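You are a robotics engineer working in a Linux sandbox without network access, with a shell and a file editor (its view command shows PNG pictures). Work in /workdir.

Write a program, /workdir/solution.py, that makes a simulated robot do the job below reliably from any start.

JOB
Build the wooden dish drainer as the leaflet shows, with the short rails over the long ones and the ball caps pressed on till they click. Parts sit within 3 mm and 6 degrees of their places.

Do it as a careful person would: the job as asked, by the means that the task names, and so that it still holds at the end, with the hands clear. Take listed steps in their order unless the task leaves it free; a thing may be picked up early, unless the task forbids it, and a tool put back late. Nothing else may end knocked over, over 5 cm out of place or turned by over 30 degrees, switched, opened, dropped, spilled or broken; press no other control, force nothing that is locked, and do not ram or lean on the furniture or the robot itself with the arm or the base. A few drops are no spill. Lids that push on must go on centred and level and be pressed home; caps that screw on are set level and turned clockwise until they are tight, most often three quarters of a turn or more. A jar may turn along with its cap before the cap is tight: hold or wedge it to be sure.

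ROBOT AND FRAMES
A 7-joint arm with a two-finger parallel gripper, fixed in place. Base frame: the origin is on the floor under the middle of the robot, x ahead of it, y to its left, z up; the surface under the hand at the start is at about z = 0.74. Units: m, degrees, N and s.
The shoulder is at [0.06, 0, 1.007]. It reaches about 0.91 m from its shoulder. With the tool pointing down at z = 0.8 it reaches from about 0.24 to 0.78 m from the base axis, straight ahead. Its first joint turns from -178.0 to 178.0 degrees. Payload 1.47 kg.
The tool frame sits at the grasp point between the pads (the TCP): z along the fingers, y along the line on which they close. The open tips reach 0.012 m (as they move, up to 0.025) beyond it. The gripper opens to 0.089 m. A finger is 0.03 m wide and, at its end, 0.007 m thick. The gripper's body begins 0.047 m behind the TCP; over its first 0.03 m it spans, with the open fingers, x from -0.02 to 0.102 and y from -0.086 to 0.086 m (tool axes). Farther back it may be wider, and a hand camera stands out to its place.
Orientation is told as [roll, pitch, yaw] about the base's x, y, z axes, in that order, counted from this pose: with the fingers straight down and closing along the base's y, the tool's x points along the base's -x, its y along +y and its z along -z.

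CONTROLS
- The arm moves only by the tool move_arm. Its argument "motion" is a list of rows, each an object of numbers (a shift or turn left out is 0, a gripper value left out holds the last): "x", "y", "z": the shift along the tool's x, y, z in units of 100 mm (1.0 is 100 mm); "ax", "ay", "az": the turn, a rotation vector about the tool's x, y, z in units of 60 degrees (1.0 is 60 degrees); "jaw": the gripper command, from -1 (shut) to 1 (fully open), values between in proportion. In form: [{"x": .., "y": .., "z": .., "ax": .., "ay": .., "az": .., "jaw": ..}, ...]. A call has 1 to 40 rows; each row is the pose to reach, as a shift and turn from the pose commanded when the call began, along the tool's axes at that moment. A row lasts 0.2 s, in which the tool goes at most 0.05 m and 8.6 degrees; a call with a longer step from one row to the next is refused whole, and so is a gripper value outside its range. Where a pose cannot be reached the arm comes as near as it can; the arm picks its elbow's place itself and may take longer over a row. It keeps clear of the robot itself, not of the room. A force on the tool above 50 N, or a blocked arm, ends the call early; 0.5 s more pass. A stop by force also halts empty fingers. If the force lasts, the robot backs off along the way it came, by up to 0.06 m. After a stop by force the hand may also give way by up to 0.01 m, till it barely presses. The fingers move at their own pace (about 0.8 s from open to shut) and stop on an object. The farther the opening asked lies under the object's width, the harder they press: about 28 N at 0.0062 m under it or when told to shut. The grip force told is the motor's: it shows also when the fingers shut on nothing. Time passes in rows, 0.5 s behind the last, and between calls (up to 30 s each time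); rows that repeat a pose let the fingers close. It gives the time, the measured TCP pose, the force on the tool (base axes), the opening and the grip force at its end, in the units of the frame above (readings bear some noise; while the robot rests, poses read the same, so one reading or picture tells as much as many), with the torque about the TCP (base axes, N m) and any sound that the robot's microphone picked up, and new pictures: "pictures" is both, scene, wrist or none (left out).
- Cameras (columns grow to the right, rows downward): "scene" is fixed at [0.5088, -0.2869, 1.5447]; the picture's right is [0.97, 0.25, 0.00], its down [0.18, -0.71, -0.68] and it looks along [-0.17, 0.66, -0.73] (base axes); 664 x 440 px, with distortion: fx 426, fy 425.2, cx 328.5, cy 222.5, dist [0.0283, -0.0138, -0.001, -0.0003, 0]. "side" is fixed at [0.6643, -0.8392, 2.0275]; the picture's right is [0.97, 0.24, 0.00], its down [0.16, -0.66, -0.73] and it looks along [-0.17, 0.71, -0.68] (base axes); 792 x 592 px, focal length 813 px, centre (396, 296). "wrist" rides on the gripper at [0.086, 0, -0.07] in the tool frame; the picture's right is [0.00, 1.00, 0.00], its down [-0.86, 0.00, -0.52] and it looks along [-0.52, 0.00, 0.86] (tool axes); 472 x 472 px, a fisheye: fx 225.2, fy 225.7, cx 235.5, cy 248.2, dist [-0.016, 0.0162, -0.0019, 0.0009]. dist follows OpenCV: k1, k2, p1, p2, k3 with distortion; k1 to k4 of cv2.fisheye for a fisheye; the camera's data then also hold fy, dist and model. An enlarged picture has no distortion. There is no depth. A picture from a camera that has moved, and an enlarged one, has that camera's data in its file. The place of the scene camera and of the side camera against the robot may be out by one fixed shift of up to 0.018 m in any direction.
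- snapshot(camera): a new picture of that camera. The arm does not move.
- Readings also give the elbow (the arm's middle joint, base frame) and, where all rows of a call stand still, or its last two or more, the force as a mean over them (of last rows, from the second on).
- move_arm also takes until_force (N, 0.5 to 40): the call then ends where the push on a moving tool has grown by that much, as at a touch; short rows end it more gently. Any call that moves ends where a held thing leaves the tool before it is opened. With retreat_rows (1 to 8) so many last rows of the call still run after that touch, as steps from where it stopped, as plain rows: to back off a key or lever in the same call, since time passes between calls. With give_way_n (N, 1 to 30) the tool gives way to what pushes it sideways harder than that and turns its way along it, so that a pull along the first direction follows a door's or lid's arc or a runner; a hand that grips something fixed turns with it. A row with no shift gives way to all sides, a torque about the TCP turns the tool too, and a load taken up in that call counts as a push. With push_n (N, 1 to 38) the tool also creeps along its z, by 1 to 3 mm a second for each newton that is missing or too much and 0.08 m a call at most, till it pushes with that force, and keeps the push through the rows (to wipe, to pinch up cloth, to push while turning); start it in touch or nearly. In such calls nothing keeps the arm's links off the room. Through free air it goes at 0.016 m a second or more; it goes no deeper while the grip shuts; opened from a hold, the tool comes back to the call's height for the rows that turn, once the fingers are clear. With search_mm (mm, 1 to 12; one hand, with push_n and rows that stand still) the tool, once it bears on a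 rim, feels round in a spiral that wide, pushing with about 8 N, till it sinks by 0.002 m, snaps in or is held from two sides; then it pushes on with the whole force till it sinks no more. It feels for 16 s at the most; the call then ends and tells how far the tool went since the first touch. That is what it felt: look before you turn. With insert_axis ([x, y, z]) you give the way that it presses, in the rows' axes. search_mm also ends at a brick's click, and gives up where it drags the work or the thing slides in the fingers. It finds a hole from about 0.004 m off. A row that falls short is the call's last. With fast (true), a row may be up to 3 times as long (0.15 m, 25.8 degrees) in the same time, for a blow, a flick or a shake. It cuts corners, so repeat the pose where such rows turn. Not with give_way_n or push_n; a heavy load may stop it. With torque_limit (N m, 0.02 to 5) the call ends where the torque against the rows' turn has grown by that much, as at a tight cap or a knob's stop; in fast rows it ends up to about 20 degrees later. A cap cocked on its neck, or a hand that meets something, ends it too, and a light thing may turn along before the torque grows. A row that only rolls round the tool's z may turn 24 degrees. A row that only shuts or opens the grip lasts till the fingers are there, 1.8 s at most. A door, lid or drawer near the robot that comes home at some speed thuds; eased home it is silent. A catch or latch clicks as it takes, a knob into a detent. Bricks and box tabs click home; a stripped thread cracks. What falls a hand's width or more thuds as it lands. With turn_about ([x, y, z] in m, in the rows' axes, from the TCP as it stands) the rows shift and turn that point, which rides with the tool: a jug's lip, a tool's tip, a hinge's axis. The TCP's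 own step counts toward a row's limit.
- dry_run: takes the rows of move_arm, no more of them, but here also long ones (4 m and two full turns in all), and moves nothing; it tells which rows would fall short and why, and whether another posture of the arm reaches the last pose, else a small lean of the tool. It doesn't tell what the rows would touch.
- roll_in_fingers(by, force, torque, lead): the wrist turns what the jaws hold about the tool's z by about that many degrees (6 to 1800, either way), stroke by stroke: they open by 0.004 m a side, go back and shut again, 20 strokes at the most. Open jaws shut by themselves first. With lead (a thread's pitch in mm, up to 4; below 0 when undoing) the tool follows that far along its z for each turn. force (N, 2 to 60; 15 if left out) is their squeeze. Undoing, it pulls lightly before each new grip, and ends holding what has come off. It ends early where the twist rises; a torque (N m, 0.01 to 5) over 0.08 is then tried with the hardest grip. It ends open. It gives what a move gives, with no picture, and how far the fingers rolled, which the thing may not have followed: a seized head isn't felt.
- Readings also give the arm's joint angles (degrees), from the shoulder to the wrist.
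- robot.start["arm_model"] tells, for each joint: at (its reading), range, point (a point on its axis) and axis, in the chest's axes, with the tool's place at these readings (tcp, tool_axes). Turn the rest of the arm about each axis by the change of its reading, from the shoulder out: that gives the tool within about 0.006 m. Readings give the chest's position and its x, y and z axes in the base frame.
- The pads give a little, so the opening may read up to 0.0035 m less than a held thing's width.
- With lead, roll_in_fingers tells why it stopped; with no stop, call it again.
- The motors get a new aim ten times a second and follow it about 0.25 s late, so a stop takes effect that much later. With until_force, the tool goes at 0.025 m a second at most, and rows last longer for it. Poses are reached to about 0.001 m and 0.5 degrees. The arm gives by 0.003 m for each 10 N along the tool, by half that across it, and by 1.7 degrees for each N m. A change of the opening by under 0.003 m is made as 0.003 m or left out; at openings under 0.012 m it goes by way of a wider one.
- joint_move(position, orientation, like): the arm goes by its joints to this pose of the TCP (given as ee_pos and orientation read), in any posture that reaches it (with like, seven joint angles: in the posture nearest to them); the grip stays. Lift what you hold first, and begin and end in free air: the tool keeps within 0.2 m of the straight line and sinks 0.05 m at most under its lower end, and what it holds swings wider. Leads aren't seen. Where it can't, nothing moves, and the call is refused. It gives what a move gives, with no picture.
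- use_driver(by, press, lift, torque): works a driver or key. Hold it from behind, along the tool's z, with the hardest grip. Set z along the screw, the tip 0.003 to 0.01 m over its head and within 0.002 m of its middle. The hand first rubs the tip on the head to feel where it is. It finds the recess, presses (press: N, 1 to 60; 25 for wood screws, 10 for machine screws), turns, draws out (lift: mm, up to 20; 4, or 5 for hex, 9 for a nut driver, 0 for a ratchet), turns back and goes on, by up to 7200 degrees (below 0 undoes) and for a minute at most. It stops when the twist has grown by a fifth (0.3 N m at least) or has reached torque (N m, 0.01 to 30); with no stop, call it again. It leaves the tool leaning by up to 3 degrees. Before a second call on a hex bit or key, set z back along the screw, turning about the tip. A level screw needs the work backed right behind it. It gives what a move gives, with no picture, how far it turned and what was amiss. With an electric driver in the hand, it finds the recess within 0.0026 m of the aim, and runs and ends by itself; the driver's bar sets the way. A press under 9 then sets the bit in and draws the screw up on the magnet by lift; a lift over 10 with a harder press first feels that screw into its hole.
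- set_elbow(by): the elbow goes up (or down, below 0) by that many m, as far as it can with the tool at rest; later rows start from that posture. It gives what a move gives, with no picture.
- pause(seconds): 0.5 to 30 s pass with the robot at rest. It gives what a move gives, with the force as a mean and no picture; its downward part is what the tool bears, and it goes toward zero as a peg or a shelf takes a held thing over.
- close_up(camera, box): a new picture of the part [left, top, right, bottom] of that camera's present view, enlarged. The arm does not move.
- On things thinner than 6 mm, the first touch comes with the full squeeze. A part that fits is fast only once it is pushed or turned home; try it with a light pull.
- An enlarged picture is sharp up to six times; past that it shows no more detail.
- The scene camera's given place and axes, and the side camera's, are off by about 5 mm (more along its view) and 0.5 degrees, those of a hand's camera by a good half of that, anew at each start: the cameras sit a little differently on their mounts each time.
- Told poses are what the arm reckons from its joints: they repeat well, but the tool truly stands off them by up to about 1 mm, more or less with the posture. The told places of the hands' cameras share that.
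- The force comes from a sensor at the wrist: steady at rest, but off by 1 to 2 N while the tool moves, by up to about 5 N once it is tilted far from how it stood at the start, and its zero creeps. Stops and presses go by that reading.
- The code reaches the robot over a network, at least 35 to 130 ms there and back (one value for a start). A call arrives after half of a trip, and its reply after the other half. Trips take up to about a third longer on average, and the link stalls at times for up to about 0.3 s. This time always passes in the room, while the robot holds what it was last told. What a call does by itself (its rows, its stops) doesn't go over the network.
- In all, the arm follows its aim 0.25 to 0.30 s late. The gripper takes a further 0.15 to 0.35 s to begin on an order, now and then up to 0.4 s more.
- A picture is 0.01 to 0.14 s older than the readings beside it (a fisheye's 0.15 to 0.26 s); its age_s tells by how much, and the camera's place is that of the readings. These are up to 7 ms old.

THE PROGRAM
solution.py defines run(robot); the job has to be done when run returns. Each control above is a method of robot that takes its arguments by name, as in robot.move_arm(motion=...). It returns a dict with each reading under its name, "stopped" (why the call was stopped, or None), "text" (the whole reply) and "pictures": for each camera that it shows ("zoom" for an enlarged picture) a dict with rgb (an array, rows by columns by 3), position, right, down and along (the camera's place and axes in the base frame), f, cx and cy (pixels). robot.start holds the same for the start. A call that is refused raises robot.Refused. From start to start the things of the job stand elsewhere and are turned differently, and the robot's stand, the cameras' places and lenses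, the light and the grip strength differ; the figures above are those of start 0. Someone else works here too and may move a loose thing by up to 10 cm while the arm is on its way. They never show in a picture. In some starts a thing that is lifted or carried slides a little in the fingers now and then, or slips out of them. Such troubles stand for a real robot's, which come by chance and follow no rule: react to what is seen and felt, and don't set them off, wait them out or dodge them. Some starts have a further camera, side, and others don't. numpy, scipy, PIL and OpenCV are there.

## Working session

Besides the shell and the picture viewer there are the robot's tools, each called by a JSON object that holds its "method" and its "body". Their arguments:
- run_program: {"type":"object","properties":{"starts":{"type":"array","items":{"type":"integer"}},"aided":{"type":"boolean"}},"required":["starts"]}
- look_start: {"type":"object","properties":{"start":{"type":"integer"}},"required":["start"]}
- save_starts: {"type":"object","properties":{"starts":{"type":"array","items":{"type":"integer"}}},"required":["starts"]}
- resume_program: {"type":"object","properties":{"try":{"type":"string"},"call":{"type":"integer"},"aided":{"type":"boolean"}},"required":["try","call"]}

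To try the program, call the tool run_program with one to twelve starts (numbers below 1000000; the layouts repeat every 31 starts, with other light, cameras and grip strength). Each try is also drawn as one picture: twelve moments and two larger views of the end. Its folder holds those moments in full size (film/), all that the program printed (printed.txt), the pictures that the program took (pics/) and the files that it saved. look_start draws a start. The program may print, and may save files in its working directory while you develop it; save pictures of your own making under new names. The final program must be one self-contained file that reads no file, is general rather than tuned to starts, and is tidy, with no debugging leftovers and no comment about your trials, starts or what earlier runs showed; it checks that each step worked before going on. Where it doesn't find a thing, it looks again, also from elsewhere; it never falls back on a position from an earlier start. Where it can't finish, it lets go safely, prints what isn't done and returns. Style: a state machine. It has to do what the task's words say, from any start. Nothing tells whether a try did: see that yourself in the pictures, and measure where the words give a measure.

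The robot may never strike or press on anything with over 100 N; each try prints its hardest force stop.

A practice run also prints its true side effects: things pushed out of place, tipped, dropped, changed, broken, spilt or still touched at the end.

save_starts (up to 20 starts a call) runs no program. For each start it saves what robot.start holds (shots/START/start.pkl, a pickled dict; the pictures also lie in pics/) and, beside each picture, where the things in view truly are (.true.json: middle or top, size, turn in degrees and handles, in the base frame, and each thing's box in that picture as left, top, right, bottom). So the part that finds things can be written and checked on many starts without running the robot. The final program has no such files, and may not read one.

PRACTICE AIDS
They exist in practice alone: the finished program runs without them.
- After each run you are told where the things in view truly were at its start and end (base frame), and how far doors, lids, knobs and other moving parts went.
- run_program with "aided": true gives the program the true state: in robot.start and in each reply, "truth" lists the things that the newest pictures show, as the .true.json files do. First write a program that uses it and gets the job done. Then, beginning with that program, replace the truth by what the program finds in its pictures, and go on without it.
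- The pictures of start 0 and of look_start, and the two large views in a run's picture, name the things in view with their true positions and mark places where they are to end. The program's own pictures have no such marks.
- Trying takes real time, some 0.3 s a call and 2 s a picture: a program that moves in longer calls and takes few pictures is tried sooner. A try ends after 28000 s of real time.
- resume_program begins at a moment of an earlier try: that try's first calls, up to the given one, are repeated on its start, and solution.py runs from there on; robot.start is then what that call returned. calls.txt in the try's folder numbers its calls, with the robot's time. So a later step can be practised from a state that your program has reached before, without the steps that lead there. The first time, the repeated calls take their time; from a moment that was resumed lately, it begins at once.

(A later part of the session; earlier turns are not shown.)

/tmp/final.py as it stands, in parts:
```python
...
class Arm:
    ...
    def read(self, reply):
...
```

View /workdir/runs/019_start72/film.png

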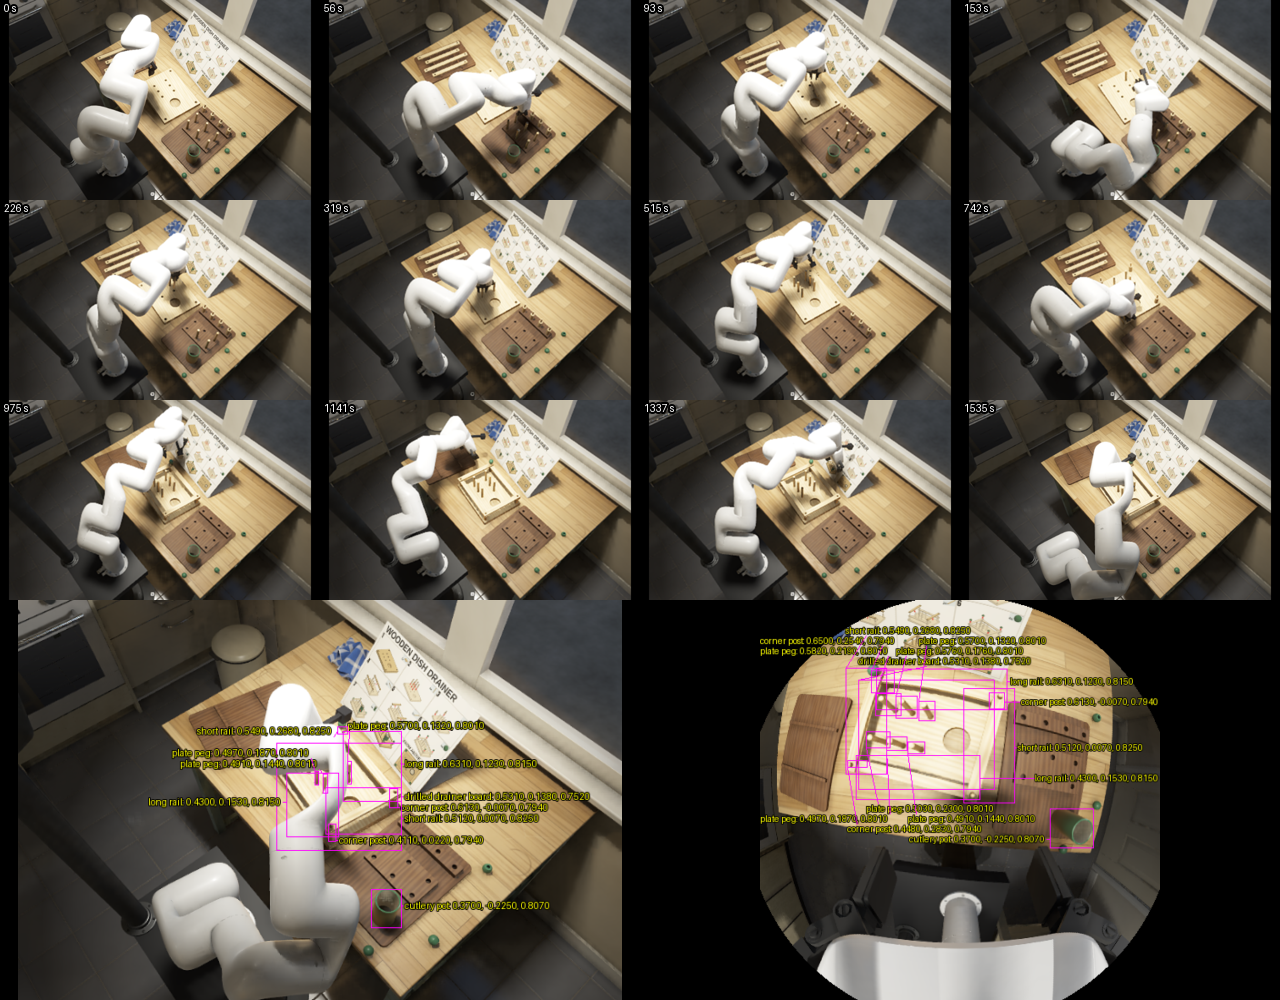

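```bash
cd /workdir && grep -n "== choose short rail" runs/019_start72/debug.txt | tail -1; awk '/study ball cap/{f=1} f{print; n++} n>28{exit}' runs/019_start72/debug.txt | cut -c1-200; head -16 runs/018_start72/debug.txt | cut -c1-150; python3 - <<'E'
sts=[eval(l) for l in open('/workdir/runs/018_start72/states.txt')]
print([(p[0],[round(x,3) for x in p[1][0]]) for p in sts[0]['parts'][-6:]])
E
```

```text
239:== choose short rail 885.9 [-15.1   9.   16.  122.8  -3.6  48.4  11.5]
== study ball cap 885.9 [-15.1   9.   16.  122.8  -3.6  48.4  11.5]
ball [ 0.5381 -0.3136  0.753 ] 0.8
ball [ 0.5351 -0.3136  0.753 ] 0.7338
ball [ 0.5351 -0.3106  0.753 ] 0.8
board [ 1.96 -0.07  0.  ] 0.0769 39 0.4286
measure 0.8573 [(0.86, 2), (0.78, 8), (0.78, 7), (0.77, 12), (0.77, 12), (0.77, 16), (0.77, 13)] [0.03 0.03 0.06 0.57 0.51 0.  ]
study ball cap [ 0.5361 -0.3124  0.7396] [-0.04  0.02 -0.11  0.13  0.15  0.  ] 216 0.5567
   pic 33 tilt 1.8 
== choose ball cap 901.2 [ -75.6   38.8   23.9   97.    20.4   60.7 -121.6]
   state at call 469 seated 14
== approach ball cap 901.2 [ -75.6   38.8   23.9   97.    20.4   60.7 -121.6]
hold 3.5836 [-33.32   0.57   0.77   0.    -0.   -56.68] 0.044
approach ball cap [ 0.5361 -0.3128  0.7396] [0.15 0.04 0.   0.   0.   0.  ] 80 0.6154
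   pic 34 tilt 0.0 
== pick ball cap 916.9 [-21.7  30.8 -13.2 103.2   9.4  47.2  50.3]
down None [-0.0147 -0.3247 -0.2244] [ 0.2  0.3 -0.2]
shut 0.0256 [ 0.15  0.24 -0.12] [-0.04  0.02 -0.02]
== carry ball cap 923.7 [-21.6  31.5 -13.2 103.4   9.7  46.3  50.1]
goal [23.21  0.64  0.86  0.    0.2  -1.26]
== align ball cap 930.1 [ 12.1  39.4  16.4  74.6 -11.2  67.9   7.5]
found board 0.1041 0.1903 [0.5263 0.1379 0.764 ] -95.6143
board [-1.44  0.39  0.  ] -0.2003 104 0.3366
stayed ball cap [0.649  0.2533 0.8635] [-1.15  0.06  1.28  0.07 -0.15 -0.  ] 137 0.6816
   pic 35 tilt 0.4 
pin post [0.6507 0.2548 0.748 ] [-0.79 -0.47  0.    0.21  0.15  0.  ] 101 0.7953
   pic 36 tilt 0.3 TRUE-est [ 0.4 -0.7 -0.5] tilt 0 yaw -19.0
== insert ball cap 930.1 [ 12.1  39.4  16.4  74.6 -11.2  67.9   7.5]
in stopped in row 6: the force on [1.38 0.79 8.54] [ 0.4  -0.29  1.68]
PRESS None [1.48 0.59 3.64] [0.7  0.42 5.92]
== find_board None 0.0 [  71.8  -18.8  -37.8  118.1  -11.7   77.2 -141.9]
found board 0.6151 0.7872 [0.5271 0.1374 0.764 ] -98.2569
== survey None 7.7 [ 16.6 -33.6  -0.2 131.3  -0.2  64.3   0. ]
fix [-1.98 -2.04 -0.01  0.27  0.2   0.04] [0.5306 0.1384 0.764 ] -98.2424
board [ 0.0566 -0.0343  0.    ] 0.0095 891 0.5297
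found peg tray 0.539 0.5511 [ 0.4783 -0.1638  0.752 ] -89.9398
found rail tray 0.5736 0.5663 [0.4886 0.5092 0.752 ] -101.1234
pot [ 0.3716 -0.2207  0.7536] 1.0652 TRUE-est [-1.5 -3.3 -1.6] tilt 0 yaw -90.0
ball [ 0.2831 -0.2626  0.753 ] 0.6554
ball [ 0.4241 -0.3466  0.753 ] 0.6307
ball [ 0.5351 -0.3106  0.753 ] 0.5449
ball [ 0.6701 -0.3076  0.753 ] 0.5233
== choose None 34.0 [  1.6  -1.1  14.7 128.4   0.7  38.8  -0.6]
   state at call 18 seated 0
== approach peg 34.0 [  1.6  -1.1  14.7 128.4   0.7  38.8  -0.6]
hold 0.0371 [-11.52   0.47   0.86   0.    -0.    -3.42]
[('short rail', [0.472, 0.427, 0.762]), ('cutlery pot', [0.372, -0.221, 0.754]), ('ball cap', [0.283, -0.263, 0.74]), ('ball cap', [0.424, -0.347, 0.74]), ('ball cap', [0.535, -0.311, 0.74]), ('ball cap', [0.67, -0.308, 0.74])]
```

```bash
cd /workdir && awk '/^PRESS None \[1.48/{f=1} f{print; n++} n>48{exit}' runs/019_start72/debug.txt | cut -c1-200; grep -n "^board\|found board" runs/019_start72/debug.txt | sed -n '1,40p' | cut -c1-120
```

```text
PRESS None [1.48 0.59 3.64] [0.7  0.42 5.92]
== release ball cap 943.3 [ 12.3  41.2  15.9  76.6 -11.6  64.    7.8]
board [ 0.0191 -0.6607  0.    ] 0.19 128 0.3832
seated ball cap [0.6502 0.2548 0.8301] [-0.45  0.12  0.14 -0.27 -0.16  0.  ] 58 0.4328
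   pic 37 tilt 0.3 
== study ball cap 946.7 [ 12.4  39.4  16.2  73.8 -11.   68.5   7.4]
board [-0.0023 -0.0868  0.    ] -0.0538 551 0.4258
measure 0.2868 [(0.29, 35), (0.29, 36), (0.27, 38), (0.27, 38), (0.26, 26), (0.26, 51), (0.26, 51)] [0.05 0.04 0.07 0.63 0.64 0.  ]
study ball cap [0.6498 0.2617 0.837 ] [ 0.09 -0.16 -0.24 -4.12 -3.17  0.  ] 138 0.3433
   pic 38 tilt 32.1 
SETBACK Setback('a ball cap is not where it was') 
== recover ball cap 965.1 [ 28.9  44.1  -8.9  62.5   4.4  75.6 130.4]
== choose ball cap 976.4 [ 28.9  44.1  -8.9  62.5   4.4  75.6 130.3]
   state at call 502 seated 14
== hunt ball cap 976.4 [ 28.9  44.1  -8.9  62.5   4.4  75.6 130.3]
board [-0.2816  0.3957  0.    ] -0.0587 584 0.457
board [-0.0095  0.0016  0.    ] 0.0014 583 0.4551
hunt [0.6501 0.2543 0.772 ] []
SETBACK Setback('a ball cap cannot be found') 
== recover ball cap 990.8 [ 24.3  53.7  18.8  46.3 -17.9  89.  -18.5]
== choose ball cap 998.4 [ 24.3  53.7  18.8  46.3 -17.9  89.  -18.5]
   state at call 510 seated 14
== hunt ball cap 998.4 [ 24.3  53.7  18.8  46.3 -17.9  89.  -18.5]
board [ 0.4362 -0.242   0.    ] 0.0838 409 0.3616
board [ 0.2049 -0.143   0.    ] -0.0249 411 0.3631
hunt [0.6501 0.2543 0.772 ] []
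SETBACK Setback('a ball cap cannot be found') 
== recover ball cap 1012.5 [11.8 51.7  6.8 47.   2.7 84.7 67.7]
== choose ball cap 1020.4 [11.8 51.7  6.8 47.   2.7 84.7 67.7]
   state at call 518 seated 14
== hunt ball cap 1020.4 [11.8 51.7  6.8 47.   2.7 84.7 67.7]
board [-0.4693  0.4341  0.    ] -0.0379 719 0.5648
board [-0.0047  0.016   0.    ] -0.0059 714 0.5574
hunt [0.6619 0.0847 0.772 ] []
SETBACK Setback('a ball cap cannot be found') 
== recover ball cap 1030.3 [-16.3   4.5  27.5 128.2  22.9  30.5 -54.4]
== choose ball cap 1037.9 [-16.3   4.5  27.5 128.2  22.9  30.5 -54.4]
   state at call 526 seated 14
== hunt ball cap 1037.9 [-16.3   4.5  27.5 128.2  22.9  30.5 -54.4]
board [-0.6415 -0.2585  0.    ] -0.1028 139 0.4469
board [-0.0732 -0.169   0.    ] -0.0806 136 0.4387
hunt [0.7571 0.3864 0.772 ] []
SETBACK Setback('a ball cap cannot be found') 
== recover ball cap 1046.1 [16.7 45.  12.7 64.5 -7.5 47.7 -4.3]
== choose ball cap 1054.1 [16.7 45.1 12.6 64.5 -7.5 47.7 -4.3]
   state at call 534 seated 14
== hunt ball cap 1054.1 [16.7 45.1 12.6 64.5 -7.5 47.7 -4.3]
board [0.4498 0.4957 0.    ] 0.2034 664 0.4822
board [0.0132 0.0839 0.    ] 0.006 687 0.4953
8:board [-0.0346 -0.0041  0.    ] 0.0129 373 0.651
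19:board [0.234  0.3101 0.    ] -0.0116 306 0.6442
30:board [-0.2324  0.021   0.    ] 0.0153 334 0.5891
46:board [ 0.2149 -0.4009  0.    ] 0.0616 449 0.6488
62:board [-0.0079  0.0183  0.    ] 0.0149 387 0.5338
78:board [-0.3102  0.323   0.    ] 0.0875 57 0.5135
84:board [ 0.2248 -0.0405  0.    ] 0.1286 88 0.6667
99:board [-0.3931 -0.2     0.    ] -0.3463 105 0.75
105:board [-0.3883 -0.0164  0.    ] 0.0481 114 0.7972
120:board [0.1342 0.0033 0.    ] 0.2177 57 0.5876
126:board [0.0747 0.0043 0.    ] 0.1271 86 0.6515
141:board [0.3486 0.0046 0.    ] -0.2785 94 0.7581
147:board [-0.0286 -0.0714  0.    ] 0.0235 98 0.8167
162:board [-0.0692 -0.2146  0.    ] 0.0633 187 0.813
168:board [0.1939 0.1384 0.    ] -0.0201 170 0.8333
183:board [-0.7525  0.1291  0.    ] -0.1499 311 0.7266
189:board [ 0.4283 -0.1693  0.    ] 0.0813 202 0.7426
204:board [0.0054 0.2037 0.    ] 0.0266 203 0.7098
210:board [0.2178 0.3024 0.    ] -0.0984 211 0.5927
214:board [-0.3161 -0.0709  0.    ] 0.0771 510 0.4393
230:board [ 0.3934 -0.1365  0.    ] -0.1466 196 0.5748
236:board [-0.4466  0.0237  0.    ] 0.0603 210 0.6325
245:board [ 1.96 -0.07  0.  ] 0.0769 39 0.4286
261:found board 0.1041 0.1903 [0.5263 0.1379 0.764 ] -95.6143
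262:board [-1.44  0.39  0.  ] -0.2003 104 0.3366
271:board [ 0.0191 -0.6607  0.    ] 0.19 128 0.3832
275:board [-0.0023 -0.0868  0.    ] -0.0538 551 0.4258
284:board [-0.2816  0.3957  0.    ] -0.0587 584 0.457
285:board [-0.0095  0.0016  0.    ] 0.0014 583 0.4551
292:board [ 0.4362 -0.242   0.    ] 0.0838 409 0.3616
293:board [ 0.2049 -0.143   0.    ] -0.0249 411 0.3631
300:board [-0.4693  0.4341  0.    ] -0.0379 719 0.5648
301:board [-0.0047  0.016   0.    ] -0.0059 714 0.5574
308:board [-0.6415 -0.2585  0.    ] -0.1028 139 0.4469
309:board [-0.0732 -0.169   0.    ] -0.0806 136 0.4387
316:board [0.4498 0.4957 0.    ] 0.2034 664 0.4822
317:board [0.0132 0.0839 0.    ] 0.006 687 0.4953
324:board [ 0.0511 -0.0488  0.    ] 0.1303 537 0.5301
325:board [ 0.0288 -0.0112  0.    ] 0.025 536 0.5302
332:board [ 0.121  -0.2203  0.    ] -0.0124 261 0.5158
```

```bash
cd /workdir && for k in "ball cap" "long rail" "short rail" "peg" "post" "cutlery pot"; do echo "== $k"; cat runs/01[78]_*/debug.txt | awk -v k="$k" '/^== insert/{on=index($0,k)} /^== (choose|study|recover)/{on=0} on&&/^in /{l=$0} on&&/^PRESS/{l=$0} on&&/^seated/{match(l,/\[[^]]*\]/); split(substr(l,RSTART+1,RLENGTH-2),a," "); printf "%s%.1f/%.1f/%.2f ", (l~/^PRESS/?"P":""), sqrt(a[1]^2+a[2]^2),a[3], $NF}' | cut -c1-900; echo; done; grep -h "^touch" runs/01[78]_*/debug.txt | awk -F'[][]' '{split($2,a," "); printf "%.1f ",a[3]}'; echo;  grep -h "^CLICK" runs/01[78]_*/debug.txt | awk -F'[][]' '{split($2,a," "); printf "%.1f ",a[3]}'
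```

```text
== ball cap
P1.8/-0.1/0.46 P1.9/-0.7/0.62 P1.0/-0.4/0.80 P1.8/-0.6/0.59 0.7/-0.6/0.46 0.3/1.8/0.63 0.9/0.4/0.55 0.9/0.5/0.64 P1.6/-0.8/0.70 0.7/0.3/0.58 0.8/0.4/0.52 0.3/0.5/0.73 P1.4/-0.5/0.58 P1.4/-0.2/0.58 P1.9/0.4/0.61 P2.8/0.1/0.55 0.1/0.2/0.55 0.8/-0.2/0.43 0.5/0.9/0.53 0.8/0.7/0.68 0.6/-0.2/0.53 P1.2/-0.8/0.66 P2.7/0.1/0.69 0.8/0.4/0.49 P2.0/-0.1/0.62 P2.7/0.1/0.60 0.4/0.4/0.83 P1.7/2.2/0.73 P1.9/-0.0/0.70 0.8/0.0/0.60 

== long rail
1.1/0.5/0.71 0.2/0.4/0.44 1.0/-0.3/0.49 1.2/-0.7/0.57 0.7/-0.0/0.61 0.5/0.5/0.57 0.6/-0.5/0.48 1.0/-0.1/0.62 0.8/-0.3/0.64 0.5/0.7/0.51 0.7/-0.2/0.45 0.8/-0.6/0.53 0.9/-0.3/0.61 0.1/1.0/0.50 1.0/-0.4/0.48 0.6/0.1/0.50 1.0/0.3/0.54 0.2/-0.4/0.48 0.4/-0.8/0.56 1.1/0.0/0.54 

== short rail
0.7/-0.4/0.48 0.5/-0.1/0.69 1.0/-0.0/0.51 0.7/-0.3/0.58 0.2/-0.1/0.45 0.4/-0.6/0.41 0.2/0.3/0.57 0.8/-0.3/0.52 0.5/0.1/0.54 0.3/0.3/0.47 0.7/-0.6/0.50 0.1/-0.5/0.47 0.4/-0.1/0.50 0.2/-0.6/0.67 0.3/0.2/0.63 1.0/-0.6/0.54 

== peg
0.4/0.1/0.79 P1.3/0.4/0.75 0.2/-0.1/0.74 0.4/-0.2/0.81 0.3/-0.4/0.74 0.8/-0.0/0.74 0.8/0.4/0.73 0.6/0.0/0.83 0.7/-0.2/0.75 0.3/0.7/0.81 0.2/-0.2/0.71 0.5/0.2/0.68 1.1/0.4/0.80 0.2/0.0/0.74 0.5/0.0/0.77 1.2/0.2/0.77 P2.4/4.0/0.76 0.2/0.2/0.81 0.1/-0.4/0.71 0.8/0.1/0.83 0.5/0.1/0.74 0.7/0.3/0.80 0.9/0.2/0.70 0.7/-0.6/0.76 0.5/0.3/0.80 1.1/0.9/0.77 0.8/0.6/0.70 0.3/0.3/0.77 1.3/0.5/0.72 1.1/0.1/0.73 0.4/0.0/0.80 0.5/-0.0/0.72 0.4/1.9/0.76 0.6/0.4/0.81 0.8/0.1/0.75 0.3/0.0/0.72 0.1/0.2/0.79 0.5/0.1/0.72 0.8/-0.4/0.71 0.5/0.3/0.72 0.9/-0.1/0.71 0.4/-0.4/0.60 0.1/0.0/0.71 P1.7/-0.1/0.80 0.5/-0.1/0.71 0.8/-0.3/0.70 0.4/0.4/0.83 0.4/-0.2/0.70 0.3/0.2/0.71 0.8/-0.0/0.81 P0.8/0.0/0.72 0.3/0.1/0.70 0.4/0.1/0.74 0.6/0.1/0.79 P1.2/-0.0/0.70 0.8/0.3/0.74 0.4/0.2/0.83 0.4/0.4/0.76 0.5/0.4/0.84 0.1/0.2/0.70 1.6/2.6/0.65 0.2/0.4/0.73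 1.0/0.4/0.74 0.8/0.3/0.78 0.8/0.3/0.71 0.6/-0.1/0.73 0.3/-0.0/0.73 0.4/

== post
0.3/0.6/0.76 0.3/-0.4/0.62 0.3/0.4/0.70 P0.3/-0.3/0.75 0.3/-0.2/0.70 P0.5/0.0/0.70 P0.5/-0.4/0.74 P0.1/-0.0/0.79 P0.5/-0.4/0.72 P0.5/-0.1/0.78 0.2/0.2/0.68 0.9/0.2/0.75 0.3/0.1/0.73 0.1/0.2/0.71 P0.1/0.2/0.76 0.5/-0.1/0.60 0.3/0.4/0.61 1.0/0.2/0.70 P0.9/0.6/0.70 P0.5/0.1/0.68 0.2/-0.0/0.69 0.4/0.3/0.72 P0.3/0.5/0.76 0.6/-3.2/0.78 P0.6/-0.6/0.69 0.6/-0.1/0.75 P0.9/0.2/0.69 0.4/0.3/0.82 0.4/-0.2/0.75 0.3/0.3/0.66 P0.4/-0.1/0.70 P0.6/0.5/0.84 0.1/0.0/0.72 0.2/0.8/0.81 0.4/0.5/0.78 0.2/0.3/0.78 0.7/-0.2/0.77 0.3/0.0/0.70 0.4/0.4/0.66 P0.4/0.1/0.69 0.5/0.1/0.73 

== cutlery pot
0.3/-0.9/0.57 0.7/0.1/0.62 0.6/-0.6/0.52 1.1/1.9/0.55 0.6/-0.0/0.55 1.1/-0.0/0.53 0.4/-0.6/0.61 

-0.3 -1.0 -1.1 -1.0 -0.4 -0.3 -0.4 -0.5 -0.8 -1.1 -0.9 -0.9 -0.4 -0.8 -0.8 -0.8 -0.6 -0.5 -0.9 -0.9 -0.5 -0.6 -0.7 -0.8 -0.9 -0.8 -0.7 -0.9 -0.4 -0.8 
-1.7 -2.1 -2.3 -2.3 -1.5 -1.6 -0.4 -0.7 -2.4 -2.3 -2.5 -2.1 -2.0 -2.1 -2.0 -2.1 -1.9 -1.8 -2.1 -1.8 -2.0 -2.2 -2.0 -2.2 -1.9 -2.1 -2.2 -2.3 -1.9 -2.0 
```

```bash
cd /workdir && python3 -c "
import cv2,numpy as np
a=[cv2.imread(f'runs/019_start72/f{n:03d}.jpg') for n in (35,37,38)]
w=max(x.shape[1] for x in a); a=[np.pad(x,((0,0),(0,w-x.shape[1]),(0,0))) for x in a]
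cv2.imwrite('v/a.jpg',cv2.resize(np.vstack(a),None,fx=.75,fy=.75))"
```

```text
(no output)
```

View /workdir/v/a.jpg

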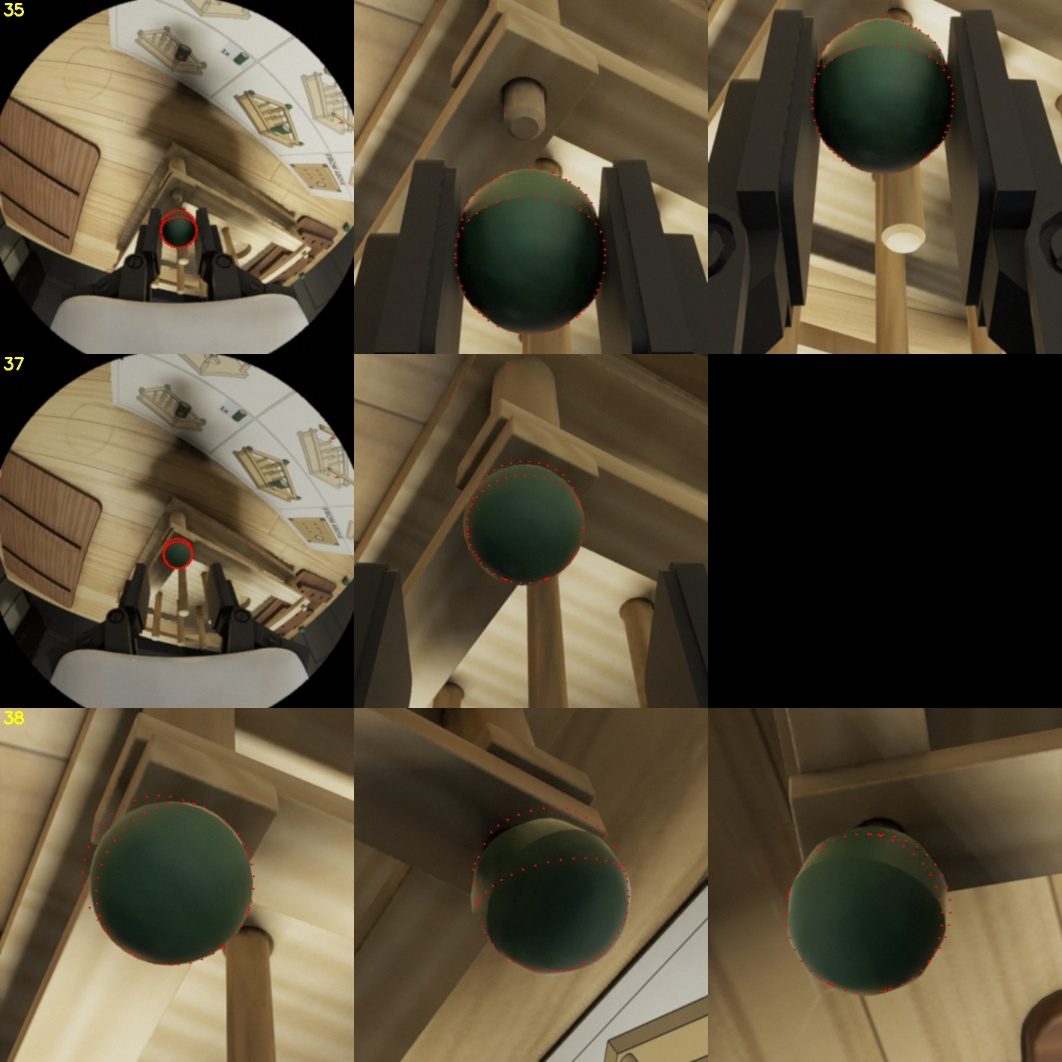

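```bash
cd /workdir && cat > dev/t15.py <<'E'
import re,glob,sys,numpy as np
np.set_printoptions(suppress=True,precision=2,linewidth=200)
A=lambda s:[np.array(x.split(),float) for x in re.findall(r'\[([^\]]*)\]',s)]
kind=sys.argv[2] if len(sys.argv)>2 else 'ball cap'
for f in sorted(glob.glob(f'/workdir/runs/{sys.argv[1]}/debug.txt')):
    L=open(f).read().split('\n'); d={}
    for l in L:
        if l.startswith('goal'): d['goal']=A(l)[0]
        if l.startswith('stayed'): d['st']=A(l)[1]; d['slid']=0
        if l.startswith('SLID'): d['slid']=1
        if l.startswith('pin'): d['pin']=A(l)[1]
        if l.startswith('== insert'): d['k']=kind in l; d['P']=None
        if l.startswith('in '): d['in']=A(l)[0]
        if l.startswith('PRESS'): d['P']=A(l)[0]
        if l.startswith('== release') and d['k']:
            h=np.radians(d['goal'][0]+d['goal'][5]); x=np.array([np.cos(h),np.sin(h),0]); y=np.array([np.sin(h),-np.cos(h),0])
            t=lambda v:np.array([v@x,v@y,v[2]])
            print(f[14:25],'lean',round(np.hypot(*d['goal'][3:5])),'hand',d['st'][:3],d['slid'],'in',t(d['in']),'P',t(d['P']) if d['P'] is not None else '')
E
python3 dev/t15.py '01[789]_*'
```

```text
017_start33 lean 0 hand [-1.03 -0.01  0.46] 0 in [ 0.78 -0.61  8.18] P [ 1.78  0.01 -0.12]
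017_start33 lean 0 hand [-1.06 -0.05  0.64] 0 in [0.95 0.09 8.74] P [ 1.72 -0.8  -0.66]
017_start33 lean 40 hand [0.07 0.25 0.72] 0 in [-0.26  0.63  8.11] P [-1.01  0.24 -0.39]
017_start33 lean 0 hand [-0.8   0.03  0.74] 0 in [0.8  0.27 7.99] P [ 1.78  0.05 -0.61]
017_start35 lean 20 hand [-1.14 -0.84  0.84] 0 in [ 0.7  -0.03 -0.62] P 
017_start35 lean 0 hand [-0.63 -0.44  0.78] 0 in [0.11 0.26 1.76] P 
017_start35 lean 0 hand [-0.76 -0.72  0.35] 0 in [-0.81 -0.36  0.43] P 
017_start35 lean 0 hand [-0.61 -0.63 -0.21] 0 in [0.7  0.49 0.47] P 
017_start36 lean 10 hand [-0.9  -0.12  1.21] 0 in [-0.68  0.57  9.07] P [-1.62  0.21 -0.83]
017_start36 lean 0 hand [-0.54 -0.61  0.69] 0 in [0.73 0.17 0.25] P 
017_start36 lean 10 hand [-0.37 -0.67  0.42] 0 in [ 0.78 -0.17  0.44] P 
017_start36 lean 0 hand [-0.15 -0.63 -0.03] 0 in [-0.06 -0.28  0.54] P 
017_start37 lean 10 hand [-0.6   0.23  0.74] 0 in [-0.03  0.11  7.65] P [ 1.39 -0.19 -0.45]
017_start37 lean 10 hand [-1.36 -0.1   1.18] 0 in [-0.49  0.25  8.35] P [-0.94 -1.03 -0.25]
017_start37 lean 0 hand [-0.03  0.01  0.5 ] 0 in [ 0.39 -0.    8.49] P [1.87 0.01 0.39]
017_start37 lean 0 hand [-0.33 -0.03  0.71] 0 in [ 1.11 -0.3   9.32] P [ 2.81 -0.18  0.12]
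017_start38 lean 10 hand [-0.79  0.59  0.24] 0 in [0.06 0.02 0.19] P 
017_start38 lean 10 hand [-0.16  0.33  1.27] 0 in [ 0.57 -0.51 -0.23] P 
017_start38 lean 0 hand [-0.92  0.46  0.06] 0 in [0.49 0.17 0.86] P 
017_start38 lean 0 hand [ 0.08  0.54 -0.2 ] 0 in [ 0.8  -0.17  0.72] P 
017_start39 lean 10 hand [-1.41  0.5   0.35] 0 in [-0.43 -0.44 -0.23] P 
017_start39 lean 10 hand [-0.65 -0.26 -0.17] 0 in [-0.28  0.74  7.91] P [-1.22  0.12 -0.79]
017_start39 lean 0 hand [-1.73  0.27  0.71] 0 in [ 0.57 -0.38  9.16] P [ 2.65 -0.48  0.06]
017_start39 lean 10 hand [-0.73  0.25  0.5 ] 0 in [ 0.75 -0.28  0.42] P 
018_start63 lean 0 hand [-0.39 -0.22  0.72] 0 in [0.49 0.19 8.93] P [ 2.   -0.02 -0.07]
018_start63 lean 0 hand [-0.9  -0.07  0.08] 0 in [ 1.26 -0.05  9.26] P [ 2.66 -0.22  0.06]
018_start63 lean 40 hand [-0.7   0.18 -0.67] 0 in [-0.25  0.29  0.44] P 
018_start63 lean 10 hand [-0.71 -0.41  0.6 ] 0 in [0.42 0.05 8.85] P [ 1.65 -0.42  2.25]
018_start71 lean 10 hand [-0.93 -0.17  1.03] 0 in [-0.25 -0.08  7.39] P [-1.46 -1.29 -0.01]
018_start71 lean 0 hand [-0.7   0.61  1.37] 0 in [ 0.71 -0.35  0.04] P 
019_start72 lean 0 hand [-1.15  0.06  1.28] 0 in [ 1.58 -0.22  8.54] P [1.59 0.01 3.64]
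```

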